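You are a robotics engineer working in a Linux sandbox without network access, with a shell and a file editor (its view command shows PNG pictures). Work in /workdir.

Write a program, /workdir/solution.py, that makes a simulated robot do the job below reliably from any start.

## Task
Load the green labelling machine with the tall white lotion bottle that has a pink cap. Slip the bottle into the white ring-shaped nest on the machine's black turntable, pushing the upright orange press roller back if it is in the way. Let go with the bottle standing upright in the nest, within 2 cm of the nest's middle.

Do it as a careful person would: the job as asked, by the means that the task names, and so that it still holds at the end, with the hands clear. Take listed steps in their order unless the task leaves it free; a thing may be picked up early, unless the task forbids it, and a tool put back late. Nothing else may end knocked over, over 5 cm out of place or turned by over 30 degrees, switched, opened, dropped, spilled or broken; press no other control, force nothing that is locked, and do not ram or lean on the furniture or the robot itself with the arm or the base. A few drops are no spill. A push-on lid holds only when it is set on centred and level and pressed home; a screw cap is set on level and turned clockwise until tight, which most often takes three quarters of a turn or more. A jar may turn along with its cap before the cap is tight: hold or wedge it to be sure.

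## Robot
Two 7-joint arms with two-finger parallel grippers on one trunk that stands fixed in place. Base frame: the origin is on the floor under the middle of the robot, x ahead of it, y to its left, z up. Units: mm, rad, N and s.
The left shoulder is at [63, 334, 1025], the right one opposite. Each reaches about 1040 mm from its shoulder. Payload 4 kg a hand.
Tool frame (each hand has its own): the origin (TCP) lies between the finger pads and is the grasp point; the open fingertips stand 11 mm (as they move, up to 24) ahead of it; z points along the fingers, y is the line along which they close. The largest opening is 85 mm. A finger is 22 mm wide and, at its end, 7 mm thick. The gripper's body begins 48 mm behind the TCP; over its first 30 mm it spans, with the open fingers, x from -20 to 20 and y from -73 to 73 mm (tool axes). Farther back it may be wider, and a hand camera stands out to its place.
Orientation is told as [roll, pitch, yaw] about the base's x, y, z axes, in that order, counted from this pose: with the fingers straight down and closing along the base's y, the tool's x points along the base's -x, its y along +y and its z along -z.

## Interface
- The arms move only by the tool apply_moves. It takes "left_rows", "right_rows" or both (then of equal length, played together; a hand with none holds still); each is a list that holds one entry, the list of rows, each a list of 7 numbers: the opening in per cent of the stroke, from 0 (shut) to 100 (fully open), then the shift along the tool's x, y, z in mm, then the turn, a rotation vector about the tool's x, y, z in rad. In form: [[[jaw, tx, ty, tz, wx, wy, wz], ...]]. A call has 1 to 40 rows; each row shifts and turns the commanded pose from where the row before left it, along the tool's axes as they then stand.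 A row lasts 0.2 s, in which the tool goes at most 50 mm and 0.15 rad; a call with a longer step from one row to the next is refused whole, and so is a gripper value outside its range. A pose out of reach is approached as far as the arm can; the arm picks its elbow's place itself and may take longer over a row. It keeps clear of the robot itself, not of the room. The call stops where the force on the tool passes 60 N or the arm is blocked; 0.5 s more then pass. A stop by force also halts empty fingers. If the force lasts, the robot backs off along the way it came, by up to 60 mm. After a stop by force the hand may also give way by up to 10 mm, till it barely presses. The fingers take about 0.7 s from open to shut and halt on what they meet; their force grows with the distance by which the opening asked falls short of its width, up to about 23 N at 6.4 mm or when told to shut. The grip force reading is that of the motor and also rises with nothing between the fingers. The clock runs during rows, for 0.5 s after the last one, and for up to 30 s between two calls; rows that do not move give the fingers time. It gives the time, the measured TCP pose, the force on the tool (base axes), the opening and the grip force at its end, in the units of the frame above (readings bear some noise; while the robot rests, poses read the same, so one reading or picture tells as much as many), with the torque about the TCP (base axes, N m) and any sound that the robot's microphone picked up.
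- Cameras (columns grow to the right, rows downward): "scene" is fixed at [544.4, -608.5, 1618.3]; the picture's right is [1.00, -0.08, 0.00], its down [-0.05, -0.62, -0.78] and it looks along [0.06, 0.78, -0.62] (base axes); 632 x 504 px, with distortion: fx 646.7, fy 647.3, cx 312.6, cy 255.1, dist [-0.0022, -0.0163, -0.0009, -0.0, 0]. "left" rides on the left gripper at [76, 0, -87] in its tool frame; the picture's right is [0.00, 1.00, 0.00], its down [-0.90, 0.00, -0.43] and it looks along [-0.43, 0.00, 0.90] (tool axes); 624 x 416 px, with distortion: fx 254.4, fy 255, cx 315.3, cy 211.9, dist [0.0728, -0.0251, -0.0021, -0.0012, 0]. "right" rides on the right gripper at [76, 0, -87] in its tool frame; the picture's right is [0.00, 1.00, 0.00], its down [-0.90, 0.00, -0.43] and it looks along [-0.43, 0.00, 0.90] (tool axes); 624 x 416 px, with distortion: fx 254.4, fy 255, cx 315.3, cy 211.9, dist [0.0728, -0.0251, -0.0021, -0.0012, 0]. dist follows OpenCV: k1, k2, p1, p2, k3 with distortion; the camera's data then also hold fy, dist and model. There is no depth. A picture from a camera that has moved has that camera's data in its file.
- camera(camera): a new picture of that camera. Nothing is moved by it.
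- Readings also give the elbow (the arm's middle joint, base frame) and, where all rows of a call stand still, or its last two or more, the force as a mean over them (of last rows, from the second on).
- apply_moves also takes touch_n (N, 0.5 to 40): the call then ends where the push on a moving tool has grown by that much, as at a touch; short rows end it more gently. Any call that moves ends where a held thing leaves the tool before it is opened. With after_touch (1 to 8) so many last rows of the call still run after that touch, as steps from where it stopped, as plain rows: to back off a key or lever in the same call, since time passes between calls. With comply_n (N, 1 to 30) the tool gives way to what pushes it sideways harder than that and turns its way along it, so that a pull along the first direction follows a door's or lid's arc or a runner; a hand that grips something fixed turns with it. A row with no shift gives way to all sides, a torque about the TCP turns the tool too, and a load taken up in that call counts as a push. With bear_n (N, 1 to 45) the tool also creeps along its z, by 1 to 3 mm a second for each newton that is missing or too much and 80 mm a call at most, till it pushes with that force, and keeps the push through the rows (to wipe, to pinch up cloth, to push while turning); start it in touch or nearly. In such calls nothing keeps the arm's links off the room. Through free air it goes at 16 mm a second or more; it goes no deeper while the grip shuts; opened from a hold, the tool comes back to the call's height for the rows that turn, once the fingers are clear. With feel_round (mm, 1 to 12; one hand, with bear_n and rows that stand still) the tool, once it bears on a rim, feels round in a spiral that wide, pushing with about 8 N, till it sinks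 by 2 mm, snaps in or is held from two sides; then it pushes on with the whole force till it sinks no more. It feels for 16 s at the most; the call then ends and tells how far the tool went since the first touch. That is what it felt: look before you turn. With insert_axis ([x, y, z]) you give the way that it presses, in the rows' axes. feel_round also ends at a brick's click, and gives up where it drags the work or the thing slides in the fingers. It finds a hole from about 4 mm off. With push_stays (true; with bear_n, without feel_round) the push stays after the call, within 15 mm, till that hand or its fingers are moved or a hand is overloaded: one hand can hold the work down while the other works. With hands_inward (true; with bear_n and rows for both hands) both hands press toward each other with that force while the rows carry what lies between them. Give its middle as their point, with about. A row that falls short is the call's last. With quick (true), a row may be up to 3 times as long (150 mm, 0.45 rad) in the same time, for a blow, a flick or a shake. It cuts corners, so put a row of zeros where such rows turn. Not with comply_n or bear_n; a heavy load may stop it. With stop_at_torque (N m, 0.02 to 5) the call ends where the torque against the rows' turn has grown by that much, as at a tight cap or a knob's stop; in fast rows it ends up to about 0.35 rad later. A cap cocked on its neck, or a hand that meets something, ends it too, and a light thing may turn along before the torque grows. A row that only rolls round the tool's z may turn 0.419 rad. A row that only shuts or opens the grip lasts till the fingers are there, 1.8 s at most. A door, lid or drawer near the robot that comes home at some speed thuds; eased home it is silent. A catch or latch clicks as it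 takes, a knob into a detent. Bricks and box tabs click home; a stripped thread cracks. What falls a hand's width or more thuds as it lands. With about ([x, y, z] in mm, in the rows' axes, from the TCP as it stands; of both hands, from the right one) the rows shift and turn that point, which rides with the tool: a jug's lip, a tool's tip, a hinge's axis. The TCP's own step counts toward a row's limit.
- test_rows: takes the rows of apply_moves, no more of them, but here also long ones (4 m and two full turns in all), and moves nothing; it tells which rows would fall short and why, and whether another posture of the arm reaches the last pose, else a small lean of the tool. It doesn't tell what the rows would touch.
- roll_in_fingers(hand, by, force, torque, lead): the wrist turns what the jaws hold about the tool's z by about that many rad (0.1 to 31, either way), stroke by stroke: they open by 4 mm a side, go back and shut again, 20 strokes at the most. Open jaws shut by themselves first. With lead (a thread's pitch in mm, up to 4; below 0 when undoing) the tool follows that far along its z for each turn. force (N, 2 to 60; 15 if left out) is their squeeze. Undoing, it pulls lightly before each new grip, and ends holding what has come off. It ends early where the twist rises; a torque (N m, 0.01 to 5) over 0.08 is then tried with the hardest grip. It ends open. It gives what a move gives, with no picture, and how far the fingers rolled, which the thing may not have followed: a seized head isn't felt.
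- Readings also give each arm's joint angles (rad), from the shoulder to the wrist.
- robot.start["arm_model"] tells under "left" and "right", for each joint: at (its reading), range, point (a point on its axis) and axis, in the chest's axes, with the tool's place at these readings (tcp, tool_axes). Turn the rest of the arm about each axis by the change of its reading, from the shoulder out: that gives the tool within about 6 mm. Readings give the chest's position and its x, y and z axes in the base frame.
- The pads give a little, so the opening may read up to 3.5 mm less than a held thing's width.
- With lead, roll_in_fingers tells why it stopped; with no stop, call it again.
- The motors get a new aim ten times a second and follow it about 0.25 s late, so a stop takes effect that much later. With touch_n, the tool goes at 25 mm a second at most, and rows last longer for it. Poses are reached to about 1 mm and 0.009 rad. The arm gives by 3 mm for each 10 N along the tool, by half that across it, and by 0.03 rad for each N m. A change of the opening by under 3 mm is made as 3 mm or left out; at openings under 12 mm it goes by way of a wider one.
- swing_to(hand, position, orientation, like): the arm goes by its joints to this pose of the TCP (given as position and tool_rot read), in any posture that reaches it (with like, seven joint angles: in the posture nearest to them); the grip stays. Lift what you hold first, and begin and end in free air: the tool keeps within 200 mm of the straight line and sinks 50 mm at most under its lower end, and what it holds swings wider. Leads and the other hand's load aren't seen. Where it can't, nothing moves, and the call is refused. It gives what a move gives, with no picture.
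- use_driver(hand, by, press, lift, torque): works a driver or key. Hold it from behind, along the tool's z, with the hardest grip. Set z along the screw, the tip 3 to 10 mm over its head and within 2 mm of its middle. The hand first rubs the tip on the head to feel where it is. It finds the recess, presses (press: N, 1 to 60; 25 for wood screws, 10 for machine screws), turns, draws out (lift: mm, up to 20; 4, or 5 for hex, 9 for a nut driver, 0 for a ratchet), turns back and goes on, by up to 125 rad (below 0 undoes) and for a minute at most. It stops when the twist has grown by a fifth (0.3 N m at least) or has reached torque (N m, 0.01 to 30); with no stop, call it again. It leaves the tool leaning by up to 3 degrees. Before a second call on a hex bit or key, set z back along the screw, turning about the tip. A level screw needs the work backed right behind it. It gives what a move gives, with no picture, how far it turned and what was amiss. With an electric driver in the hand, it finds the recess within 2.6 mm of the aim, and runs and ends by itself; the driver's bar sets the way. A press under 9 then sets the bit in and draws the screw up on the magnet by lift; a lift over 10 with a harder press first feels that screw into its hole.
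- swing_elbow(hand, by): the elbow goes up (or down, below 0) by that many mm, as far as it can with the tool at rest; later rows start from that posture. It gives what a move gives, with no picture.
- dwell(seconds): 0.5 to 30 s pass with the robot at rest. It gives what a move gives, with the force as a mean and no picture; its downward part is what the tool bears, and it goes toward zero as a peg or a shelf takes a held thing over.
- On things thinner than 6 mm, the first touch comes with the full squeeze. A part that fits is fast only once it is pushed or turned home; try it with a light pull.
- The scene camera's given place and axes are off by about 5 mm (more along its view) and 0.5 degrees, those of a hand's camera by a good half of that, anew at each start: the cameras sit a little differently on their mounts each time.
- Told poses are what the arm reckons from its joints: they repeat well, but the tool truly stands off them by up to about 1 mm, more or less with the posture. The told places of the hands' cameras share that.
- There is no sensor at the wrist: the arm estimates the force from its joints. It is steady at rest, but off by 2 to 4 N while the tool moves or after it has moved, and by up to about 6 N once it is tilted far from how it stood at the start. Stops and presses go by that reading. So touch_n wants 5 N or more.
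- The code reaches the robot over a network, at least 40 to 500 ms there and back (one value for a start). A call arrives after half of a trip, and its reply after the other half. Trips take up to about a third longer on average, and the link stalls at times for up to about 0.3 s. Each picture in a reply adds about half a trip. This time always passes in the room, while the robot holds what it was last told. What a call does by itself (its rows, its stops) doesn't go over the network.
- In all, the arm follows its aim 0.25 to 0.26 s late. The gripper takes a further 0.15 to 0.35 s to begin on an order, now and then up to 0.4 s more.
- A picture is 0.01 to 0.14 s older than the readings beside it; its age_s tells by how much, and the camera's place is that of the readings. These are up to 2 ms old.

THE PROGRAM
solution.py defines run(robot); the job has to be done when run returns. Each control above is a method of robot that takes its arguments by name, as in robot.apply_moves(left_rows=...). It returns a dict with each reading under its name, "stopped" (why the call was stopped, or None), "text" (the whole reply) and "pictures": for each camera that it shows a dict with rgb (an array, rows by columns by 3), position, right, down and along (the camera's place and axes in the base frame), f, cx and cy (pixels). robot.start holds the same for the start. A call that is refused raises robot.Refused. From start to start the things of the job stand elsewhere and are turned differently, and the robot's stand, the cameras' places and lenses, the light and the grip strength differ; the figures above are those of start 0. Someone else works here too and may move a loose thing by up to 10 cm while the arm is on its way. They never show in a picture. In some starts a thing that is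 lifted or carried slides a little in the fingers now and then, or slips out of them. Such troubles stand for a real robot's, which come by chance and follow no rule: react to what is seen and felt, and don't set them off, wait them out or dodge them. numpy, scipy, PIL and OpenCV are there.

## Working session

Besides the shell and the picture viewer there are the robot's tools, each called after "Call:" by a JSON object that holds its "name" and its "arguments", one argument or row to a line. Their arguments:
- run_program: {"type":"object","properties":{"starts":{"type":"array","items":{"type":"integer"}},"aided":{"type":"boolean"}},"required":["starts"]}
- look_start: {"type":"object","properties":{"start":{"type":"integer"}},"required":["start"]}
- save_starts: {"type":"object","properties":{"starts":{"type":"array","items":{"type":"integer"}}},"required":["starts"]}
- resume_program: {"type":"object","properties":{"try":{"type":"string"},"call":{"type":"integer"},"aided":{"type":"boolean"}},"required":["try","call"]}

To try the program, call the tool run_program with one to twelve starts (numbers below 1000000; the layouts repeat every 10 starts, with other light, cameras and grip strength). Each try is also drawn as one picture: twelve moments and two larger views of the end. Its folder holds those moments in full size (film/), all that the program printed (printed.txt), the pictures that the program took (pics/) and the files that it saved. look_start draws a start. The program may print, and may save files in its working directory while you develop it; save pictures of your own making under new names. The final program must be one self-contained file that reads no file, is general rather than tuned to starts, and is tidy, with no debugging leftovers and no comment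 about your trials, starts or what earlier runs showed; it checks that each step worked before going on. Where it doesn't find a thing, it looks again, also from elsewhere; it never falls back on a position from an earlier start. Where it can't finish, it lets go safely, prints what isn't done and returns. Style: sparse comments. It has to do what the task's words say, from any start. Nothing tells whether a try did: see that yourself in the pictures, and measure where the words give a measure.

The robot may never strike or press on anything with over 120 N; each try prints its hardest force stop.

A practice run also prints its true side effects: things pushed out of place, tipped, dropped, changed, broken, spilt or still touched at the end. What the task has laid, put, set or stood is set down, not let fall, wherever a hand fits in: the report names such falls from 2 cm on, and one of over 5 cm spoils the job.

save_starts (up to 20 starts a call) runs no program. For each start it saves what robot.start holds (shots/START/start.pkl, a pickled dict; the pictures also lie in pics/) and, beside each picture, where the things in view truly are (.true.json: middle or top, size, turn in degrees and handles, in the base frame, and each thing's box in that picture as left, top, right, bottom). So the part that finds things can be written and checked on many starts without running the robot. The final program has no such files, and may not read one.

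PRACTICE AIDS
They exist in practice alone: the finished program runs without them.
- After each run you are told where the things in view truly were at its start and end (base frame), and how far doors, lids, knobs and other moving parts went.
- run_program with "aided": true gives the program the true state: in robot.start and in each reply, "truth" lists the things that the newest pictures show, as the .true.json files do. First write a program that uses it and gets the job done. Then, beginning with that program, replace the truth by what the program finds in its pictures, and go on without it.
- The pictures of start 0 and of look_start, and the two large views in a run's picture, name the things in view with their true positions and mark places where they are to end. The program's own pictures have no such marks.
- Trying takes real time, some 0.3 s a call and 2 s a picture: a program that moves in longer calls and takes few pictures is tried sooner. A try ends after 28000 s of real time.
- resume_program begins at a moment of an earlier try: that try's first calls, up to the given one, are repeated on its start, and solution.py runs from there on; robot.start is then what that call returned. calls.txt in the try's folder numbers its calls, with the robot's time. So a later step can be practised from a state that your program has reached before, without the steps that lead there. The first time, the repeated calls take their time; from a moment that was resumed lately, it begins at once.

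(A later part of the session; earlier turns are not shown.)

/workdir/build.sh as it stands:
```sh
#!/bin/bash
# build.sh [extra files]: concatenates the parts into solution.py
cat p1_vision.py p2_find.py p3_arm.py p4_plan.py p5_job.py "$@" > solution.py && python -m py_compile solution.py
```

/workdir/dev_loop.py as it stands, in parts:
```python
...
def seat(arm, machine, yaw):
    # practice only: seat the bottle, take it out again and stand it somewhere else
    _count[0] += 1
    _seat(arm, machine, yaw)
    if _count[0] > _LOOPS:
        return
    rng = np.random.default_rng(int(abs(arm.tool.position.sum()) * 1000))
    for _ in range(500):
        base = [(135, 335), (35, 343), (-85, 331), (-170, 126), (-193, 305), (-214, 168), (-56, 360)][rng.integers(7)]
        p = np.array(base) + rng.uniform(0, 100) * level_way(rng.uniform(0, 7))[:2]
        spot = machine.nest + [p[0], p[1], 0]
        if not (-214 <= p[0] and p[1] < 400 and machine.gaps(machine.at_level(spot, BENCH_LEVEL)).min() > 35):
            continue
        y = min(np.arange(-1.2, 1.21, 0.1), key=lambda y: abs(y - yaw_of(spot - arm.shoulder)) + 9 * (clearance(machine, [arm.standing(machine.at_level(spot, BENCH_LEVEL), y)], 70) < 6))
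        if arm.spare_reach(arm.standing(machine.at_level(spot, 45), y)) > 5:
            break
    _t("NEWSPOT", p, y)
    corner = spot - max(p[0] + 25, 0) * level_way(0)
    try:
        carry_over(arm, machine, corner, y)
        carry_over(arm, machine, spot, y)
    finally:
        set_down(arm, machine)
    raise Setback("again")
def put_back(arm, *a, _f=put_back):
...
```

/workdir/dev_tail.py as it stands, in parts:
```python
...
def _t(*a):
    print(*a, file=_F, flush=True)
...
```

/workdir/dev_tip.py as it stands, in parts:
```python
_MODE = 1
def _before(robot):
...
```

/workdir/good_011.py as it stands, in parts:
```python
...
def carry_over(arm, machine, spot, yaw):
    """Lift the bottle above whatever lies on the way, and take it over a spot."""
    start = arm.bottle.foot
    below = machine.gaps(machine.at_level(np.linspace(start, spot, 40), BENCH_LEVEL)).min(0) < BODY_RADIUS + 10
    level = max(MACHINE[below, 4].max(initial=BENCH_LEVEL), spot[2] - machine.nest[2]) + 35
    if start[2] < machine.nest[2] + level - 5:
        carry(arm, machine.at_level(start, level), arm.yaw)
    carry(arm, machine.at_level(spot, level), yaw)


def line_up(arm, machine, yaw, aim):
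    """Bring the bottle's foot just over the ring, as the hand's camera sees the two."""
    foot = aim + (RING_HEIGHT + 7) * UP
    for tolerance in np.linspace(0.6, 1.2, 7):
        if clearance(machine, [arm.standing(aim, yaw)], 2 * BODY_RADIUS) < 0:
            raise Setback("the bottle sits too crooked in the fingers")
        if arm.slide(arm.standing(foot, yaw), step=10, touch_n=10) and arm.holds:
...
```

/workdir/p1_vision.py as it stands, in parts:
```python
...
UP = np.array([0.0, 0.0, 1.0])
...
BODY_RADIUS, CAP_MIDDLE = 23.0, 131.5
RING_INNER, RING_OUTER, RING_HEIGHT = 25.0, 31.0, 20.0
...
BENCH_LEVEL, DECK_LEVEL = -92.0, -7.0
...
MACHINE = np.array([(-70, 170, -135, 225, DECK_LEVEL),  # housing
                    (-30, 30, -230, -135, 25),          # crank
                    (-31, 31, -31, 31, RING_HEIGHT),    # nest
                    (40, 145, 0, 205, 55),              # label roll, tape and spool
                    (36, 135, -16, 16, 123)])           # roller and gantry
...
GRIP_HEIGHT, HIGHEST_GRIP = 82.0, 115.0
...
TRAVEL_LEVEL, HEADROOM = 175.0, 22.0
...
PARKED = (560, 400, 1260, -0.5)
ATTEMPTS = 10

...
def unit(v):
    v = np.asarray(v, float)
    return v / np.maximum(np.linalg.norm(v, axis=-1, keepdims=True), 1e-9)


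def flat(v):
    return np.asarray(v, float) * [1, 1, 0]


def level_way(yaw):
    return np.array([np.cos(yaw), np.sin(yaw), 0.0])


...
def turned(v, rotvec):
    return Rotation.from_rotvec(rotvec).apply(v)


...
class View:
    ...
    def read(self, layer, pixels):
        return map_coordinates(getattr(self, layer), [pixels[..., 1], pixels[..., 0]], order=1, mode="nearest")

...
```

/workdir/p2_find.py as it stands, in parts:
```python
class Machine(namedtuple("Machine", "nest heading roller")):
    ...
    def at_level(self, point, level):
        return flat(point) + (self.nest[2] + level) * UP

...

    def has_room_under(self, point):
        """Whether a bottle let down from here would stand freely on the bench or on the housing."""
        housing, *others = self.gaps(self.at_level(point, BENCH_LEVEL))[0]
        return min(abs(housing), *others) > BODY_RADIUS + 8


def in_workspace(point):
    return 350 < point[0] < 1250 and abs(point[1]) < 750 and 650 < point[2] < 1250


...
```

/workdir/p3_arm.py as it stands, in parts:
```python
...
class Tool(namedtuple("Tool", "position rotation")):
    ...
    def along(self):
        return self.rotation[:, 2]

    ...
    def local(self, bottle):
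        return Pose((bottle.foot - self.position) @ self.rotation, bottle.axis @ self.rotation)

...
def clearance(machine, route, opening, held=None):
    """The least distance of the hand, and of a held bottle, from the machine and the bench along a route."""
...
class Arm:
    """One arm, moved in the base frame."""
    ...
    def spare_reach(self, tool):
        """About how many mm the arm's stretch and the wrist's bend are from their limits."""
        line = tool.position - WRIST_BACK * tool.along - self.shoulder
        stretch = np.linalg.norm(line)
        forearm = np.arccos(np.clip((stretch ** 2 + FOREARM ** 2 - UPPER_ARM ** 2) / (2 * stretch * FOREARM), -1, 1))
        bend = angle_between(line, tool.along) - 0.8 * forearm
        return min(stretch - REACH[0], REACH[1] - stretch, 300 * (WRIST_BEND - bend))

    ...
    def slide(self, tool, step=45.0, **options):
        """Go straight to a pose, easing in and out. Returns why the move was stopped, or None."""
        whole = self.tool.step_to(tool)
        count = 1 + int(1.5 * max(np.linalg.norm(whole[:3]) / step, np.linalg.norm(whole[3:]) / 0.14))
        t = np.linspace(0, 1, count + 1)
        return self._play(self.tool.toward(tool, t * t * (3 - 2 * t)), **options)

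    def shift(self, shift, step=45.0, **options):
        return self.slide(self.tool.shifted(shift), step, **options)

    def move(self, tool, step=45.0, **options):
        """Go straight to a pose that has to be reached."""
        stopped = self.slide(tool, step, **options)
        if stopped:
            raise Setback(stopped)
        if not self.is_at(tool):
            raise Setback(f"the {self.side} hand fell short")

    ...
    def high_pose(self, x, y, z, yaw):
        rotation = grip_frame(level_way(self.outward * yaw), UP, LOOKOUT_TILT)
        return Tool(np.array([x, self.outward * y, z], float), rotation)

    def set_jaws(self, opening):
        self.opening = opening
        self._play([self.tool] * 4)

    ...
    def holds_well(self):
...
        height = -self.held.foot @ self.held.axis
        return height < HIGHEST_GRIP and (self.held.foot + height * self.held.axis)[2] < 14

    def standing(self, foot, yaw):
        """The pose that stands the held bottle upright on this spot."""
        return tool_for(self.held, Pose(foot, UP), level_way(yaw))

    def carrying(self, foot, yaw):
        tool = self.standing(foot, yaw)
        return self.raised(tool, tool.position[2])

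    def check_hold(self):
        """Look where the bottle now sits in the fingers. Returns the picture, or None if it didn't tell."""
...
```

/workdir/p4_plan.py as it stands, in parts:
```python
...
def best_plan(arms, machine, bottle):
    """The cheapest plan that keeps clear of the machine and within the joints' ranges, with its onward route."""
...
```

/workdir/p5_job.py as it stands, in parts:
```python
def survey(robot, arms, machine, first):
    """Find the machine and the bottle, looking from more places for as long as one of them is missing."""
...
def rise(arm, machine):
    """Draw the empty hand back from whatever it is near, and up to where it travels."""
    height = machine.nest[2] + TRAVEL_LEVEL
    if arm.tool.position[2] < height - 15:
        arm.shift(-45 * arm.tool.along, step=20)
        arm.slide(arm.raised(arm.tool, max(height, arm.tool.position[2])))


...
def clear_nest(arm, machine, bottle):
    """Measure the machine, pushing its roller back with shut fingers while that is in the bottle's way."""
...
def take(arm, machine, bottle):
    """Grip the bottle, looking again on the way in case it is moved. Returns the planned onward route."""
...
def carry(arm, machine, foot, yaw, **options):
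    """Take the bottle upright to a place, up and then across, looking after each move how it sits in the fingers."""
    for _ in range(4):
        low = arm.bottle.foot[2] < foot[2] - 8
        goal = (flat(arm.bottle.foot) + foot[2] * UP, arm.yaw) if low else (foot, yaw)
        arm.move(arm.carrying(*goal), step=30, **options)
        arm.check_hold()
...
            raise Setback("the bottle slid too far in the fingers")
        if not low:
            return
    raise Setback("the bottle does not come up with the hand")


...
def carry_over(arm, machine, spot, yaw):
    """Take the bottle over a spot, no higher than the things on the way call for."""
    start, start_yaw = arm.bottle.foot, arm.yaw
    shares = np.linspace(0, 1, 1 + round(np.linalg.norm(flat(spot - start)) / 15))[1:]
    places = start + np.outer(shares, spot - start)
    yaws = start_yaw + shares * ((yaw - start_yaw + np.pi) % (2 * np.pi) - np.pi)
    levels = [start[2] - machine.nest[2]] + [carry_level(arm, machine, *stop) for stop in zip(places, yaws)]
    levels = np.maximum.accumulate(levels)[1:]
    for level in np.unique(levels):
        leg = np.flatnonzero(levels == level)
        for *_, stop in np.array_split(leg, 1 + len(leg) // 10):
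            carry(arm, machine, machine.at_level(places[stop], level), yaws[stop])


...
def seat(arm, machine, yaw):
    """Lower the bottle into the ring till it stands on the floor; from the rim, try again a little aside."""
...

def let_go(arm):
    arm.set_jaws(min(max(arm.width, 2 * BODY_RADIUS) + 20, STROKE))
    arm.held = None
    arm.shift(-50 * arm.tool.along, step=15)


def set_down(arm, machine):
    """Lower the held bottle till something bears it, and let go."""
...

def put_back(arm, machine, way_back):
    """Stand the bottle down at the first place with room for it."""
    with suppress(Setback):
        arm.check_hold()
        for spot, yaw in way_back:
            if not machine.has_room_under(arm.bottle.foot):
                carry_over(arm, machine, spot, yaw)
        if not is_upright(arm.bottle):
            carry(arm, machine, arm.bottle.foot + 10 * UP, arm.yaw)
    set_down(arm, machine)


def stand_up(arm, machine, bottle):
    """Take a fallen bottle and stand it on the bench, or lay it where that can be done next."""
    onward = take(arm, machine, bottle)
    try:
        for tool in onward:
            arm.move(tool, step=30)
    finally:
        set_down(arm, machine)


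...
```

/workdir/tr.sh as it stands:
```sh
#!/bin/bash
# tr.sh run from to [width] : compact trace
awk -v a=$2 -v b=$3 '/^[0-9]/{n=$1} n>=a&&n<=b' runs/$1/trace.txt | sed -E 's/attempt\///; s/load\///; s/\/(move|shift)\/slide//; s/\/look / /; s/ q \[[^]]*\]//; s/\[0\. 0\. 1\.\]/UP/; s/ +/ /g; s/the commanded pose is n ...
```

```bash
cd /workdir && python - <<'EOF'
def sub(f,a,b):
    s=open(f).read(); assert s.count(a)==1,(f,a,s.count(a)); open(f,'w').write(s.replace(a,b))
sub('p3_arm.py','''        """Whether the fingers are well below the bottle's top and reach well past its axis."""
        height = -self.held.foot @ self.held.axis
        return height < HIGHEST_GRIP and (self.held.foot + height * self.held.axis)[2] < 14
''','''        """Whether the bottle sits well within the pads, and they well below its top."""
        height = -self.held.foot @ self.held.axis
        return height < HIGHEST_GRIP and -8 < (self.held.foot + height * self.held.axis)[2] < 14
''')
s=open('p2_find.py').read()
a=s.index('    def has_room_under'); b=s.index('def in_workspace')
s=s[:a]+'''    def room_near(self, point):
        """The nearest point under which a bottle stands freely, on the bench or on the housing."""
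        steps = [r * level_way(yaw) for r in range(0, 250, 10) for yaw in np.radians(np.arange(0, 360, 30))]
        gaps = self.gaps(self.at_level(point + steps, BENCH_LEVEL))
        free = np.minimum(np.abs(gaps[:, 0]), gaps[:, 1:].min(1)) > BODY_RADIUS + 15
        return point + steps[np.argmax(free)]


'''+s[b:]
open('p2_find.py','w').write(s)
sub('p5_job.py',"if not arm.holds_well and machine.has_room_under(arm.bottle.foot):","if not arm.holds_well and np.linalg.norm(flat(arm.bottle.foot - machine.nest)) > RING_OUTER:")
s=open('p5_job.py').read()
a=s.index('def put_back'); b=s.index('def stand_up')
s=s[:a]+'''def stand_aside(arm, machine):
    """Stand the bottle at the nearest place with room for it."""
    with suppress(Setback):
        arm.check_hold()
        foot = arm.bottle.foot
        spot = machine.room_near(foot)
        below = machine.gaps(machine.at_level(np.linspace(foot, spot), BENCH_LEVEL)).min(0) < BODY_RADIUS
        height = max(foot[2], machine.nest[2] + MACHINE[below, 4].max(initial=BENCH_LEVEL) + 12)
        for place in (foot, spot):
            arm.move(arm.carrying(flat(place) + height * UP, arm.yaw), step=20)
    set_down(arm, machine)


'''+s[b:]
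a=s.index('    start, start_yaw = arm.bottle.foot, arm.yaw\n    before_roll'); b=s.index('    let_go(arm)\n\n\ndef is_loaded')
s=s[:a]+'''    start = arm.bottle.foot
    before_roll = start - max(machine.local(start)[0, 0] + 25, 0) * level_way(machine.heading)
    try:
        arm.check_hold()
        carry_over(arm, machine, before_roll, arm.yaw)
        carry_over(arm, machine, machine.nest + 72 * unit(flat(before_roll - machine.nest)), yaw)
        carry(arm, machine, machine.nest + (RING_HEIGHT + HEADROOM) * UP, yaw, touch_n=10)
        seat(arm, machine, yaw)
    except Setback:
        if arm.holds and arm.holds_well:
            arm.machine = None
        stand_aside(arm, machine)
        raise
'''+s[b:]
open('p5_job.py','w').write(s)
sub('p1_vision.py','ATTEMPTS = 10','ATTEMPTS = 12')
s=open('dev_loop.py').read()
s=s.replace('put_back','stand_aside').replace("""        carry_over(arm, machine, spot, y)
    finally:
        set_down(arm, machine)
""","""        if machine.gaps(machine.at_level(corner, BENCH_LEVEL)).min() > 35:
            arm.move(arm.carrying(machine.at_level(corner, -60), y), step=20)
        carry_over(arm, machine, spot, y)
    except Setback:
        stand_aside(arm, machine)
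        raise
    set_down(arm, machine)
""")
open('dev_loop.py','w').write(s)
EOF
cat > dev_move.py <<'EOF'
# practice only: stand the bottle at an awkward place before the program starts
_SPOTS = {0: (232, 335), 1: (60, 262), 2: (60, 430), 3: (-100, 150), 4: (-40, 432), 5: (-100, 30), 7: (-170, 60), 9: (-215, 80)}
def _before(robot):
    arms = [Arm(robot, s) for s in ("left", "right")]
    machine, bottle = survey(robot, arms, None, 0)
    here = machine.local(bottle.foot)[0, :2]
    layout = min({0: (135, 335), 1: (-56, 360), 2: (35, 343), 3: (-193, 305), 4: (-85, 331), 5: (-169, 126), 7: (-171, 164), 9: (-214, 168)}.items(), key=lambda kv: np.linalg.norm(here - kv[1]))[0]
    global standing_plans
    keep = standing_plans
    standing_plans = lambda *a: (p for p in keep(*a) if (p.grip.along[2] > -0.3) == (layout == 0) and p.grip.position[2] > bottle.foot[2] + 92)
    arm = best_plan(arms, machine, bottle)[0].arm
    idle = arms[arm is arms[0]]
    idle.slide(idle.high_pose(*PARKED))
    arm.machine = machine = clear_nest(arm, machine, bottle)
    take(arm, machine, bottle)
    standing_plans = keep
    spot = machine.nest + turned([*_SPOTS[layout], BENCH_LEVEL + 22], machine.heading * UP)
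    _t("MOVE", layout, spot)
    arm.shift(22 * UP)
    y = min(np.arange(-1.2, 1.21, 0.1), key=lambda y: abs(y - arm.yaw) + 9 * (clearance(machine, [arm.standing(spot - 22 * UP, y)], 66) < 4) + 9 * (arm.spare_reach(arm.standing(spot, y)) < 0))
    arm.slide(arm.standing(spot, y), step=20, touch_n=10)
    set_down(arm, machine)
    rise(arm, machine)
    arm.set_jaws(85)
    robot.start = {**robot.start, **robot.last}
EOF
./build.sh dev_tail.py dev_move.py
```

```text
(no output)
```

Call:
{"name": "run_program", "arguments": {
  "starts": [0,1,2,3,4,5],
  "aided": true
}}

```text
start 0: the program ran to its end; ended at 135 s after 86 calls; force stops 0; side effects: none; picture: runs/016_start0/film.png
truly, at the start (base frame, mm): lotion bottle middle [944.0, 210.0, 960.0], turned 65.0 degrees; bottle labeller turntable nest top [809.0, -125.0, 982.0], turned -90.0 degrees
truly, at the end (base frame, mm): lotion bottle middle [808.0, -125.0, 1052.0], turned 75.0 degrees; bottle labeller turntable nest top [809.0, -125.0, 982.0], turned -90.0 degrees; bottle labeller press roller middle [856.0, -125.0, 1049.0], slid to -0.0 (shut 0.0, open 26.0); bottle labeller turntable middle [809.0, -125.0, 982.0], turned to 0.0 degrees (shut 0.0, open 360.0); bottle labeller crank middle [809.0, -294.0, 981.0], turned to 0.0 degrees (shut 0.0, open 360.0); bottle labeller middle [859.0, -80.0, 997.0], turned -90.0 degrees; fitted label roll middle [899.0, 30.0, 1000.0], turned -90.0 degrees; blister sealer temp dial middle [782.0, -500.0, 956.0], turned to 0.0 degrees (shut 0.0, open 70.0); blister sealer power switch middle [790.0, -565.0, 952.0], turned to -0.0 degrees (shut 0.0, open 24.0)
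truly, parts that move: checkweigher power switch turns from 0 (shut) to 24 (open) degrees: -0 at the start, -0 to -0 on the way, -0 at the end; bottle labeller crank turns from 0 (shut) to 360 (open) degrees: -0 at the start, -0 to -0 on the way, 0 at the end; bottle labeller press roller slides from 0 (shut) to 26 (open) mm: -0 at the start, -0 to -0 on the way, -0 at the end; bottle labeller turntable turns from 0 (shut) to 360 (open) degrees: -0 at the start, -0 to -0 on the way, 0 at the end; blister sealer temp dial turns from 0 (shut) to 70 (open) degrees: 0 at the start, 0 to 0 on the way, 0 at the end; blister sealer power switch turns from 0 (shut) to 24 (open) degrees: -0 at the start, -0 to -0 on the way, -0 at the end; narrow labelling cabinet drawer slides from 0 (shut) to 360 (open) mm: 0 at the start, 0 to 0 on the way, 0 at the end; checkweigher tare key slides from 0 (shut) to 3 (open) mm: -0 at the start, -0 to -0 on the way, -0 at the end
Done: the bottle stands in the nest.

start 1: the program ran to its end; ended at 212 s after 108 calls; force stops 0; side effects: none; picture: runs/016_start1/film.png
truly, at the start (base frame, mm): lotion bottle middle [703.0, 135.0, 960.0], turned -66.0 degrees; bottle labeller turntable nest top [759.0, -225.0, 982.0], turned -90.0 degrees; cream pot middle [609.0, 580.0, 921.0], turned -90.0 degrees
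truly, at the end (base frame, mm): lotion bottle middle [759.0, -225.0, 1052.0], turned -44.0 degrees; bottle labeller turntable nest top [759.0, -225.0, 982.0], turned -90.0 degrees; bottle labeller press roller middle [806.0, -225.0, 1049.0], slid to -0.0 (shut 0.0, open 26.0); bottle labeller turntable middle [759.0, -225.0, 982.0], turned to -0.0 degrees (shut 0.0, open 360.0); bottle labeller middle [809.0, -180.0, 997.0], turned -90.0 degrees; bottle labeller crank middle [759.0, -394.0, 981.0], turned to -0.0 degrees (shut 0.0, open 360.0); fitted label roll middle [849.0, -70.0, 1000.0], turned -90.0 degrees; blister sealer temp dial middle [732.0, -600.0, 956.0], turned to 0.0 degrees (shut 0.0, open 70.0); blister sealer power switch middle [740.0, -665.0, 952.0], turned to -0.0 degrees (shut 0.0, open 24.0)
truly, parts that move: checkweigher power switch turns from 0 (shut) to 24 (open) degrees: -0 at the start, -0 to -0 on the way, -0 at the end; checkweigher tare key slides from 0 (shut) to 3 (open) mm: -0 at the start, -0 to -0 on the way, -0 at the end; bottle labeller press roller slides from 0 (shut) to 26 (open) mm: -0 at the start, -0 to -0 on the way, -0 at the end; bottle labeller turntable turns from 0 (shut) to 360 (open) degrees: -0 at the start, -0 to -0 on the way, -0 at the end; bottle labeller crank turns from 0 (shut) to 360 (open) degrees: -0 at the start, -0 to -0 on the way, -0 at the end; blister sealer temp dial turns from 0 (shut) to 70 (open) degrees: 0 at the start, 0 to 0 on the way, 0 at the end; blister sealer power switch turns from 0 (shut) to 24 (open) degrees: -0 at the start, -0 to -0 on the way, -0 at the end; narrow labelling cabinet drawer slides from 0 (shut) to 360 (open) mm: 0 at the start, 0 to 0 on the way, 0 at the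 end
Setback: the bottle slid too far in the fingers.
Done: the bottle stands in the nest.

start 2: the program ran to its end; ended at 136 s after 90 calls; force stops 0; side effects: none; picture: runs/016_start2/film.png
truly, at the start (base frame, mm): lotion bottle middle [844.0, 218.0, 960.0], turned -164.0 degrees; bottle labeller turntable nest top [809.0, -125.0, 982.0], turned -90.0 degrees
truly, at the end (base frame, mm): lotion bottle middle [808.0, -126.0, 1052.0], turned -158.0 degrees; bottle labeller turntable nest top [809.0, -125.0, 982.0], turned -90.0 degrees; bottle labeller press roller middle [856.0, -125.0, 1049.0], slid to -0.0 (shut 0.0, open 26.0); bottle labeller turntable middle [809.0, -125.0, 982.0], turned to 0.0 degrees (shut 0.0, open 360.0); bottle labeller crank middle [809.0, -294.0, 981.0], turned to 0.0 degrees (shut 0.0, open 360.0); bottle labeller middle [859.0, -80.0, 997.0], turned -90.0 degrees; fitted label roll middle [899.0, 30.0, 1000.0], turned -90.0 degrees; blister sealer temp dial middle [782.0, -500.0, 956.0], turned to 0.0 degrees (shut 0.0, open 70.0); blister sealer power switch middle [790.0, -565.0, 952.0], turned to -0.0 degrees (shut 0.0, open 24.0)
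truly, parts that move: checkweigher power switch turns from 0 (shut) to 24 (open) degrees: -0 at the start, -0 to -0 on the way, -0 at the end; bottle labeller crank turns from 0 (shut) to 360 (open) degrees: -0 at the start, -0 to -0 on the way, 0 at the end; bottle labeller press roller slides from 0 (shut) to 26 (open) mm: -0 at the start, -0 to -0 on the way, -0 at the end; bottle labeller turntable turns from 0 (shut) to 360 (open) degrees: -0 at the start, -0 to -0 on the way, 0 at the end; blister sealer temp dial turns from 0 (shut) to 70 (open) degrees: 0 at the start, 0 to 0 on the way, 0 at the end; blister sealer power switch turns from 0 (shut) to 24 (open) degrees: -0 at the start, -0 to -0 on the way, -0 at the end; narrow labelling cabinet drawer slides from 0 (shut) to 360 (open) mm: 0 at the start, 0 to 0 on the way, 0 at the end; checkweigher tare key slides from 0 (shut) to 3 (open) mm: -0 at the start, -0 to -0 on the way, -0 at the end
Done: the bottle stands in the nest.

start 3: the program ran to its end; ended at 135 s after 77 calls; force stops 0; side effects: none; picture: runs/016_start3/film.png
truly, at the start (base frame, mm): lotion bottle middle [666.0, 180.0, 960.0], turned -30.0 degrees; bottle labeller turntable nest top [859.0, -125.0, 982.0], turned -90.0 degrees
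truly, at the end (base frame, mm): lotion bottle middle [859.0, -124.0, 1052.0], turned -35.0 degrees; bottle labeller turntable nest top [859.0, -125.0, 982.0], turned -90.0 degrees; bottle labeller press roller middle [906.0, -125.0, 1049.0], slid to -0.0 (shut 0.0, open 26.0); bottle labeller turntable middle [859.0, -125.0, 982.0], turned to 0.0 degrees (shut 0.0, open 360.0); bottle labeller crank middle [859.0, -294.0, 981.0], turned to 0.0 degrees (shut 0.0, open 360.0); bottle labeller middle [909.0, -80.0, 997.0], turned -90.0 degrees; fitted label roll middle [949.0, 30.0, 1000.0], turned -90.0 degrees; checkweigher power switch middle [847.0, 380.0, 932.0], turned to -0.0 degrees (shut 0.0, open 24.0); checkweigher tare key middle [847.0, 425.0, 932.0], slid to -0.0 (shut 0.0, open 3.0); blister sealer temp dial middle [832.0, -500.0, 956.0], turned to 0.0 degrees (shut 0.0, open 70.0)
truly, parts that move: bottle labeller crank turns from 0 (shut) to 360 (open) degrees: -0 at the start, -0 to -0 on the way, 0 at the end; bottle labeller turntable turns from 0 (shut) to 360 (open) degrees: -0 at the start, -0 to -0 on the way, 0 at the end; bottle labeller press roller slides from 0 (shut) to 26 (open) mm: -0 at the start, -0 to -0 on the way, -0 at the end; blister sealer temp dial turns from 0 (shut) to 70 (open) degrees: 0 at the start, 0 to 0 on the way, 0 at the end; blister sealer power switch turns from 0 (shut) to 24 (open) degrees: -0 at the start, -0 to -0 on the way, -0 at the end; narrow labelling cabinet drawer slides from 0 (shut) to 360 (open) mm: 0 at the start, 0 to 0 on the way, 0 at the end; checkweigher power switch turns from 0 (shut) to 24 (open) degrees: -0 at the start, -0 to -0 on the way, -0 at the end; checkweigher tare key slides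 from 0 (shut) to 3 (open) mm: -0 at the start, -0 to -0 on the way, -0 at the end
Done: the bottle stands in the nest.

start 4: the program ran to its end; ended at 144 s after 92 calls; force stops 0; side effects: none; picture: runs/016_start4/film.png
truly, at the start (base frame, mm): lotion bottle middle [724.0, 156.0, 960.0], turned 44.0 degrees; bottle labeller turntable nest top [809.0, -175.0, 982.0], turned -90.0 degrees; cream pot middle [659.0, 630.0, 921.0], turned -90.0 degrees
truly, at the end (base frame, mm): lotion bottle middle [809.0, -175.0, 1052.0], turned 41.0 degrees; bottle labeller turntable nest top [809.0, -175.0, 982.0], turned -90.0 degrees; bottle labeller press roller middle [856.0, -175.0, 1049.0], slid to -0.0 (shut 0.0, open 26.0); bottle labeller turntable middle [809.0, -175.0, 982.0], turned to -0.0 degrees (shut 0.0, open 360.0); bottle labeller middle [859.0, -130.0, 997.0], turned -90.0 degrees; bottle labeller crank middle [809.0, -344.0, 981.0], turned to -0.0 degrees (shut 0.0, open 360.0); fitted label roll middle [899.0, -20.0, 1000.0], turned -90.0 degrees; blister sealer temp dial middle [782.0, -550.0, 956.0], turned to 0.0 degrees (shut 0.0, open 70.0); blister sealer power switch middle [790.0, -615.0, 952.0], turned to -0.0 degrees (shut 0.0, open 24.0)
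truly, parts that move: checkweigher power switch turns from 0 (shut) to 24 (open) degrees: -0 at the start, -0 to -0 on the way, -0 at the end; checkweigher tare key slides from 0 (shut) to 3 (open) mm: -0 at the start, -0 to -0 on the way, -0 at the end; bottle labeller press roller slides from 0 (shut) to 26 (open) mm: -0 at the start, -0 to -0 on the way, -0 at the end; bottle labeller turntable turns from 0 (shut) to 360 (open) degrees: -0 at the start, -0 to -0 on the way, -0 at the end; bottle labeller crank turns from 0 (shut) to 360 (open) degrees: -0 at the start, -0 to -0 on the way, -0 at the end; blister sealer temp dial turns from 0 (shut) to 70 (open) degrees: 0 at the start, 0 to 0 on the way, 0 at the end; blister sealer power switch turns from 0 (shut) to 24 (open) degrees: -0 at the start, -0 to -0 on the way, -0 at the end; narrow labelling cabinet drawer slides from 0 (shut) to 360 (open) mm: 0 at the start, 0 to 0 on the way, 0 at the end
Done: the bottle stands in the nest.

start 5: the program ran to its end; ended at 119 s after 73 calls; force stops 0; side effects: none; picture: runs/016_start5/film.png
truly, at the start (base frame, mm): lotion bottle middle [640.0, 1.0, 960.0], turned -48.0 degrees; bottle labeller turntable nest top [809.0, -125.0, 982.0], turned -90.0 degrees
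truly, at the end (base frame, mm): lotion bottle middle [809.0, -125.0, 1052.0], turned -55.0 degrees; bottle labeller turntable nest top [809.0, -125.0, 982.0], turned -90.0 degrees; bottle labeller press roller middle [856.0, -125.0, 1049.0], slid to -0.0 (shut 0.0, open 26.0); bottle labeller turntable middle [809.0, -125.0, 982.0], turned to -0.0 degrees (shut 0.0, open 360.0); bottle labeller crank middle [809.0, -294.0, 981.0], turned to -0.0 degrees (shut 0.0, open 360.0); bottle labeller middle [859.0, -80.0, 997.0], turned -90.0 degrees; fitted label roll middle [899.0, 30.0, 1000.0], turned -90.0 degrees; checkweigher power switch middle [797.0, 380.0, 932.0], turned to -0.0 degrees (shut 0.0, open 24.0); checkweigher tare key middle [797.0, 425.0, 932.0], slid to -0.0 (shut 0.0, open 3.0); blister sealer temp dial middle [782.0, -500.0, 956.0], turned to 0.0 degrees (shut 0.0, open 70.0)
truly, parts that move: checkweigher power switch turns from 0 (shut) to 24 (open) degrees: -0 at the start, -0 to -0 on the way, -0 at the end; bottle labeller crank turns from 0 (shut) to 360 (open) degrees: -0 at the start, -0 to -0 on the way, -0 at the end; bottle labeller press roller slides from 0 (shut) to 26 (open) mm: -0 at the start, -0 to -0 on the way, -0 at the end; bottle labeller turntable turns from 0 (shut) to 360 (open) degrees: -0 at the start, -0 to -0 on the way, -0 at the end; blister sealer temp dial turns from 0 (shut) to 70 (open) degrees: 0 at the start, 0 to 0 on the way, 0 at the end; blister sealer power switch turns from 0 (shut) to 24 (open) degrees: -0 at the start, -0 to -0 on the way, -0 at the end; narrow labelling cabinet drawer slides from 0 (shut) to 360 (open) mm: 0 at the start, 0 to 0 on the way, 0 at the end; narrow labelling cabinet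 key turns from 0 (shut) to 90 (open) degrees: -0 at the start, -0 to -0 on the way, -0 at the end
Done: the bottle stands in the nest.
```

```bash
cd /workdir && python ev2.py '016*'; for r in 0 1 2 3 4 5; do echo "-- $r"; grep -E "MOVE|best_plan" runs/016_start$r/trace.txt | tail -n +3 | uniq | sed -E 's/ +/ /g; s/cam \[[^]]*\]//' | cut -c1-110| head -4; grep -E "cam left survey" runs/016_start$r/trace.txt | sed -n 2p | cut -d[ -f2; grep -E "stopped in" runs/016_start$r/trace.txt | grep -vE "set_down|/seat/shift" | cut -c1-150; done
```

```text
== 016_start0
26:l g21.1  (let go 11s)
57:l g21.4  83@0s (let go 30s)
== 016_start1
23:l g16.3  (let go 13s)
54:l g18.0  96@0s 119@2s (let go 12s)
83:l g16.2  90@0s (let go 29s)
== 016_start2
26:l g19.5  (let go 9s)
57:l g18.9  83@0s 103@2s (let go 27s)
== 016_start3
23:l g20.8  (let go 13s)
54:r g20.4  98@0s (let go 20s)
== 016_start4
26:l g17.1  (let go 10s)
57:l g17.2  82@0s (let go 30s)
== 016_start5
23:l g27.8  (let go 11s)
54:r g25.5  97@0s (let go 17s)
-- 0
 = best_plan left 4.52 [940.67 212.14 983.2 ] [ 0.97 -0.13 -0.22]  85.0
MOVE 0 [1042.35 212.17 911.37]
 = best_plan left 3.71 [1041.86 216.93 973.19] [ 0.9 -0.11 -0.42]  85.0
-- 1
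MOVE 1 [819.1 40.51 911.44]
 = best_plan left 4.18 [823. 44.68 986.03] [ 0.41 -0.81 -0.42]  85.0
 = best_plan left 4.24 [823.48 44.89 986.03] [ 0.32 -0.85 -0.42]  85.0
 = best_plan left 4.03 [826.41 48.32 982.71] [ 0.33 -0.84 -0.42]  85.0
825.0, 42.0, 960.0] 0
-- 2
 = best_plan left 2.87 [836.65 220.81 985.08] [ 0.9 -0.13 -0.42]  85.0
MOVE 2 [864.19 306.28 915.76]
 = best_plan left 2.72 [862.67 306.96 977.15] [ 0.91 -0.03 -0.42]  85.0
-- 3
MOVE 3 [756.26 25.23 911.69]
 = best_plan right 3.45 [754.53 22.39 982.09] [ 0.89 0.14 -0.42]  85.0
 = best_plan right 3.43 [754.53 22.39 982.09] [ 0.89 0.14 -0.42]  85.0
-- 4
 = best_plan left 2.69 [716.11 163.86 984.26] [ 0.88 -0.23 -0.42]  85.0
MOVE 4 [770.18 263.1 911.95]
 = best_plan left 2.6 [769. 264.67 972.74] [ 0.9 -0.09 -0.42]  85.0
-- 5
MOVE 5 [705.11 -98.13 914.95]
 = best_plan right 3.49 [ 705.16 -103.05 985.64] [ 0.91 0.03 -0.42]  85.0
 = best_plan right 2.97 [ 705.2 -103.57 985.64] [ 0.9 0.12 -0.42]  85.0
```

```bash
cd /workdir && cat > dev_roller.py <<'EOF'
_mm = measure_machine
_first = [True]
def measure_machine(arm, machine, bottle):
    m = _mm(arm, machine, bottle)
    if "_armed" in globals() and _first[0]:
        _first[0] = False
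        return m._replace(roller=22.0)
    return m
_b0 = _before
def _before(robot):
    global _armed
    _b0(robot)
    _armed = True
EOF
sed -i 's/^_MODE = 1/_MODE = 0/' dev_tip.py && ./build.sh dev_tail.py dev_tip.py dev_roller.py
```

```text
(no output)
```

Call:
{"name": "run_program", "arguments": {
  "starts": [61,62,63,67],
  "aided": true
}}

```text
start 61: the program ran to its end; ended at 476 s after 257 calls; force stops 0; side effects: pack bottle1 tipped; picture: runs/017_start61/film.png
truly, at the start (base frame, mm): lotion bottle middle [703.0, 135.0, 960.0], turned -66.0 degrees; bottle labeller turntable nest top [759.0, -225.0, 982.0], turned -90.0 degrees; cream pot middle [609.0, 580.0, 921.0], turned -90.0 degrees; bottle labeller turntable middle [759.0, -225.0, 982.0], turned to -0.0 degrees (shut 0.0, open 360.0); bottle labeller press roller middle [806.0, -225.0, 1049.0], slid to -0.0 (shut 0.0, open 26.0); bottle labeller crank middle [759.0, -394.0, 981.0], turned to -0.0 degrees (shut 0.0, open 360.0)
truly, at the end (base frame, mm): bottle labeller turntable nest top [759.0, -225.0, 982.0], turned -90.0 degrees; bottle labeller press roller middle [806.0, -225.0, 1049.0], slid to -0.0 (shut 0.0, open 26.0); bottle labeller turntable middle [759.0, -225.0, 982.0], turned to -0.0 degrees (shut 0.0, open 360.0); checkweigher power switch middle [747.0, 280.0, 932.0], turned to -0.0 degrees (shut 0.0, open 24.0); fitted label roll middle [849.0, -70.0, 1000.0], turned -90.0 degrees; bottle labeller crank middle [759.0, -394.0, 981.0], turned to -0.0 degrees (shut 0.0, open 360.0); bottle labeller middle [809.0, -180.0, 997.0], turned -90.0 degrees; checkweigher tare key middle [747.0, 325.0, 932.0], slid to -0.0 (shut 0.0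, open 3.0)
truly, parts that move: bottle labeller turntable turns from 0 (shut) to 360 (open) degrees: -0 at the start, -0 to -0 on the way, -0 at the end; bottle labeller press roller slides from 0 (shut) to 26 (open) mm: -0 at the start, -0 to -0 on the way, -0 at the end; bottle labeller crank turns from 0 (shut) to 360 (open) degrees: -0 at the start, -0 to -0 on the way, -0 at the end; checkweigher power switch turns from 0 (shut) to 24 (open) degrees: -0 at the start, -0 to -0 on the way, -0 at the end; checkweigher tare key slides from 0 (shut) to 3 (open) mm: -0 at the start, -0 to -0 on the way, -0 at the end; blister sealer temp dial turns from 0 (shut) to 70 (open) degrees: 0 at the start, 0 to 0 on the way, 0 at the end; blister sealer power switch turns from 0 (shut) to 24 (open) degrees: -0 at the start, -0 to -0 on the way, -0 at the end; checkweigher platter slides from 0 (shut) to 5 (open) mm: 0.5 at the start, 0.5 to 0.5 on the way, 0.5 at the end
Setback: stopped in row 10 (left hand): the held thing left the tool; the commanded pose is now the measured one.
Setback: the bottle was not found.
Setback: the bottle was not found.
Setback: the bottle was not found.
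Setback: the bottle was not found.
Setback: the bottle was not found.
Setback: the bottle was not found.
Setback: the bottle was not found.
Setback: the bottle was not found.
Setback: the bottle was not found.
Setback: the bottle was not found.
Setback: the bottle was not found.
Not done: the bottle was not seen standing in the nest.

start 62: the program ran to its end; ended at 309 s after 214 calls; force stops 0; side effects: none; picture: runs/017_start62/film.png
truly, at the start (base frame, mm): lotion bottle middle [844.0, 218.0, 960.0], turned -164.0 degrees; bottle labeller turntable nest top [809.0, -125.0, 982.0], turned -90.0 degrees
truly, at the end (base frame, mm): lotion bottle middle [809.0, -125.0, 1052.0], turned -56.0 degrees; bottle labeller turntable nest top [809.0, -125.0, 982.0], turned -90.0 degrees; bottle labeller press roller middle [856.0, -125.0, 1049.0], slid to -0.0 (shut 0.0, open 26.0); bottle labeller turntable middle [809.0, -125.0, 982.0], turned to -0.0 degrees (shut 0.0, open 360.0); bottle labeller crank middle [809.0, -294.0, 981.0], turned to -0.0 degrees (shut 0.0, open 360.0); bottle labeller middle [859.0, -80.0, 997.0], turned -90.0 degrees; fitted label roll middle [899.0, 30.0, 1000.0], turned -90.0 degrees; blister sealer temp dial middle [782.0, -500.0, 956.0], turned to 0.0 degrees (shut 0.0, open 70.0); blister sealer power switch middle [790.0, -565.0, 952.0], turned to -0.0 degrees (shut 0.0, open 24.0)
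truly, parts that move: checkweigher power switch turns from 0 (shut) to 24 (open) degrees: -0 at the start, -0 to -0 on the way, -0 at the end; bottle labeller crank turns from 0 (shut) to 360 (open) degrees: -0 at the start, -0 to -0 on the way, -0 at the end; bottle labeller press roller slides from 0 (shut) to 26 (open) mm: -0 at the start, -0 to -0 on the way, -0 at the end; bottle labeller turntable turns from 0 (shut) to 360 (open) degrees: -0 at the start, -0 to -0 on the way, -0 at the end; blister sealer temp dial turns from 0 (shut) to 70 (open) degrees: 0 at the start, 0 to 0 on the way, 0 at the end; blister sealer power switch turns from 0 (shut) to 24 (open) degrees: -0 at the start, -0 to -0 on the way, -0 at the end; checkweigher tare key slides from 0 (shut) to 3 (open) mm: -0 at the start, -0 to -0 on the way, -0 at the end; checkweigher platter slides from 0 (shut) to 5 (open) mm: 0.5 at the start, 0.5 to 0.5 on the way, 0.5 at the end
Setback: stopped in row 8 (left hand): the force on the tool changed by as much as was asked; the commanded pose now lies on the row's line, as far along as the tool got.
Setback: stopped in row 8 (left hand): the force on the tool changed by as much as was asked; the commanded pose now lies on the row's line, as far along as the tool got.
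Setback: stopped in row 4 (left hand): the held thing left the tool; the commanded pose is now the measured one.
Done: the bottle stands in the nest.

start 63: the program ran to its end; ended at 323 s after 154 calls; force stops 0; side effects: none; picture: runs/017_start63/film.png
truly, at the start (base frame, mm): lotion bottle middle [666.0, 180.0, 960.0], turned -30.0 degrees; bottle labeller turntable nest top [859.0, -125.0, 982.0], turned -90.0 degrees
truly, at the end (base frame, mm): lotion bottle middle [859.0, -125.0, 1052.0], turned -79.0 degrees; bottle labeller turntable nest top [859.0, -125.0, 982.0], turned -90.0 degrees; bottle labeller press roller middle [906.0, -125.0, 1049.0], slid to -0.0 (shut 0.0, open 26.0); bottle labeller turntable middle [859.0, -125.0, 982.0], turned to 0.0 degrees (shut 0.0, open 360.0); bottle labeller crank middle [859.0, -294.0, 981.0], turned to 0.0 degrees (shut 0.0, open 360.0); bottle labeller middle [909.0, -80.0, 997.0], turned -90.0 degrees; fitted label roll middle [949.0, 30.0, 1000.0], turned -90.0 degrees; checkweigher power switch middle [847.0, 380.0, 932.0], turned to -0.0 degrees (shut 0.0, open 24.0); checkweigher tare key middle [847.0, 425.0, 932.0], slid to -0.0 (shut 0.0, open 3.0); blister sealer temp dial middle [832.0, -500.0, 956.0], turned to 0.0 degrees (shut 0.0, open 70.0)
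truly, parts that move: bottle labeller crank turns from 0 (shut) to 360 (open) degrees: -0 at the start, -0 to -0 on the way, 0 at the end; bottle labeller turntable turns from 0 (shut) to 360 (open) degrees: -0 at the start, -0 to -0 on the way, 0 at the end; bottle labeller press roller slides from 0 (shut) to 26 (open) mm: -0 at the start, -0 to -0 on the way, -0 at the end; checkweigher power switch turns from 0 (shut) to 24 (open) degrees: -0 at the start, -0 to -0 on the way, -0 at the end; checkweigher tare key slides from 0 (shut) to 3 (open) mm: -0 at the start, -0 to -0 on the way, -0 at the end; wide labelling cabinet right drawer slides from 0 (shut) to 360 (open) mm: 0 at the start, 0 to 0 on the way, 0 at the end; narrow labelling cabinet key turns from 0 (shut) to 90 (open) degrees: -0 at the start, -0 to -0 on the way, -0 at the end; narrow labelling cabinet drawer slides from 0 (shut) to 360 (open) mm: 0 at the start, 0 to 0 on the way, 0 at the end
Setback: no hand can take the bottle where it is.
Setback: no hand can take the bottle where it is.
Setback: the bottle is not where it was seen.
Setback: stopped in row 3 (left hand): the held thing left the tool; the commanded pose is now the measured one.
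Setback: the right hand fell short.
Done: the bottle stands in the nest.

start 67: the program ran to its end; ended at 214 s after 135 calls; force stops 0; side effects: none; picture: runs/017_start67/film.png
truly, at the start (base frame, mm): lotion bottle middle [638.0, -61.0, 960.0], turned 52.0 degrees; bottle labeller turntable nest top [809.0, -225.0, 982.0], turned -90.0 degrees
truly, at the end (base frame, mm): lotion bottle middle [809.0, -224.0, 1052.0], turned 167.0 degrees; bottle labeller turntable nest top [809.0, -225.0, 982.0], turned -90.0 degrees; bottle labeller press roller middle [856.0, -225.0, 1049.0], slid to -0.0 (shut 0.0, open 26.0); bottle labeller turntable middle [809.0, -225.0, 982.0], turned to 0.0 degrees (shut 0.0, open 360.0); bottle labeller crank middle [809.0, -394.0, 981.0], turned to 0.0 degrees (shut 0.0, open 360.0); bottle labeller middle [859.0, -180.0, 997.0], turned -90.0 degrees; fitted label roll middle [899.0, -70.0, 1000.0], turned -90.0 degrees; cream pot middle [659.0, 580.0, 921.0], turned -90.0 degrees; checkweigher tare key middle [797.0, 325.0, 932.0], slid to -0.0 (shut 0.0, open 3.0); checkweigher power switch middle [797.0, 280.0, 932.0], turned to -0.0 degrees (shut 0.0, open 24.0); cream pot middle [759.0, 580.0, 921.0], turned -90.0 degrees; blister sealer temp dial middle [782.0, -600.0, 956.0], turned to 0.0 degrees (shut 0.0, open 70.0)
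truly, parts that move: checkweigher power switch turns from 0 (shut) to 24 (open) degrees: -0 at the start, -0 to -0 on the way, -0 at the end; checkweigher tare key slides from 0 (shut) to 3 (open) mm: -0 at the start, -0 to -0 on the way, -0 at the end; bottle labeller press roller slides from 0 (shut) to 26 (open) mm: -0 at the start, -0 to -0 on the way, -0 at the end; bottle labeller turntable turns from 0 (shut) to 360 (open) degrees: -0 at the start, -0 to -0 on the way, 0 at the end; bottle labeller crank turns from 0 (shut) to 360 (open) degrees: -0 at the start, -0 to -0 on the way, 0 at the end; narrow labelling cabinet drawer slides from 0 (shut) to 360 (open) mm: 0 at the start, 0 to 0 on the way, 0 at the end; narrow labelling cabinet key turns from 0 (shut) to 90 (open) degrees: -0 at the start, -0 to -0 on the way, -0 at the end; blister sealer temp dial turns from 0 (shut) to 70 (open) degrees: 0 at the start, 0 to 0 on the way, 0 at the end
Setback: stopped in row 3 (right hand): the held thing left the tool; the commanded pose is now the measured one.
Setback: stopped in row 20 (right hand): the held thing left the tool; the commanded pose is now the measured one.
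Done: the bottle stands in the nest.
```

```bash
cd /workdir && python ev2.py '017*' && ./tr.sh 017_start61 28 64 150 | grep -v "survey" | sed 's/F \[[^]]*\]//' | head -40
```

```text
== 017_start61
17:l g14.8 
40:l g16.1 UP  SLIP@6s stand_up [621, 128, 1043] w38.3 thud (let go 7s) thud -> [219.0, 44.0, 68.0] 90
== 017_start62
20:l g24.7 
109:l g24.4 UP  SLIP@3s stand_up [746, 298, 1033] w35.5 (let go 4s) -> [741.0, 326.0, 913.0] 90
140:l g31.2 UP  (let go 15s)
183:l g23.1  83@0s 90@20s (let go 29s)
== 017_start63
17:r g22.4 
62:l g23.0 UP  SLIP@2s stand_up [697, 31, 968] w37.6 (let go 4s) -> [696.0, 38.0, 913.0] 90
84:r g23.0 UP  (let go 17s)
127:r g23.1  83@0s 86@25s (let go 33s)
== 017_start67
17:r g14.4 
43:r g18.5 UP  SLIP@1s stand_up [612, -189, 976] w36.7 (let go 3s) -> [654.0, -140.0, 913.0] 90
65:r g14.6 UP  SLIP@9s stand_up [654, -145, 1042] w38.3 (let go 11s) -> [647.0, -121.0, 960.0] 0
106:r g13.7  83@0s (let go 22s)
 = find_bottle [769 172 917] [ 0.72 -0.7 -0.01] 
 = best_plan left 11.31 [819 123 928 ] [ 0.35 -0.34 -0.87] cam [ 0.62 -0.61 0.49] 66 goal [616 126 923] [ 0.08 -0.49 -0.87]
30 68.2 r slide [ 560 -399 1259]  w 85.3 g 0.1 
 = best_plan left 11.31 [819 123 928 ] [ 0.35 -0.34 -0.87] cam [ 0.62 -0.61 0.49] 66 goal [616 126 923] [ 0.08 -0.49 -0.87]
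32 72.5 l stand_up/take/look_down_on [ 787 154 1061]  w 85.3 g 0.1 
33 cam left stand_up/take/look_down_on/sight [818, 122, 913] 90
 = find_bottle [770 171 915] [ 0.72 -0.7 -0.02] 
34 76.0 l stand_up/take [ 796 147 1012]  w 66.4 g 0.1 
35 cam left stand_up/take/sight [818, 122, 913] 90
 = find_bottle [770 171 914] [ 0.72 -0.7 -0.01] 
36 79.2 l stand_up/take [803 139 967]  w 66.4 g 0.0 
37 cam left stand_up/take/sight [818, 122, 913] 90
 = find_bottle [770 171 914] [ 0.72 -0.7 -0.01] 
38 80.8 l stand_up/take [803 140 968]  w 66.4 g 0.1 
39 83.8 l stand_up/take [820 122 924]  w 66.4 g 0.0 
40 86.1 l stand_up/take/set_jaws [820 122 925]  w 44.8 g 16.1 
41 87.5 l stand_up [801 140 970]  w 44.8 g 15.6 
42 89.0 l stand_up [ 801 139 1041]  w 44.8 g 15.9 
43 91.6 l stand_up [ 621 127 1042]  w 38.3 g 0.1 stopped in row 10 (left hand): the held thing left the tool;  heard: thud
44 93.5 l stand_up/set_down/let_go/set_jaws [ 621 127 1042]  w 66.4 g 0.1 heard: thud
45 95.5 l stand_up/set_down/let_go [ 616 152 1086]  w 66.4 g 0.1 
46 97.8 l rise [ 612 175 1124]  w 66.4 g 0.0 
47 99.7 l rise/slide [ 611 174 1156]  w 66.4 g 0.0 
48 101 l set_jaws [ 611 174 1157 ]  w 85.3 g 0.0 
 = find_bottle None 
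 = find_bottle None 
 = find_bottle None 
 = find_bottle None 
 = find_bottle None 
```

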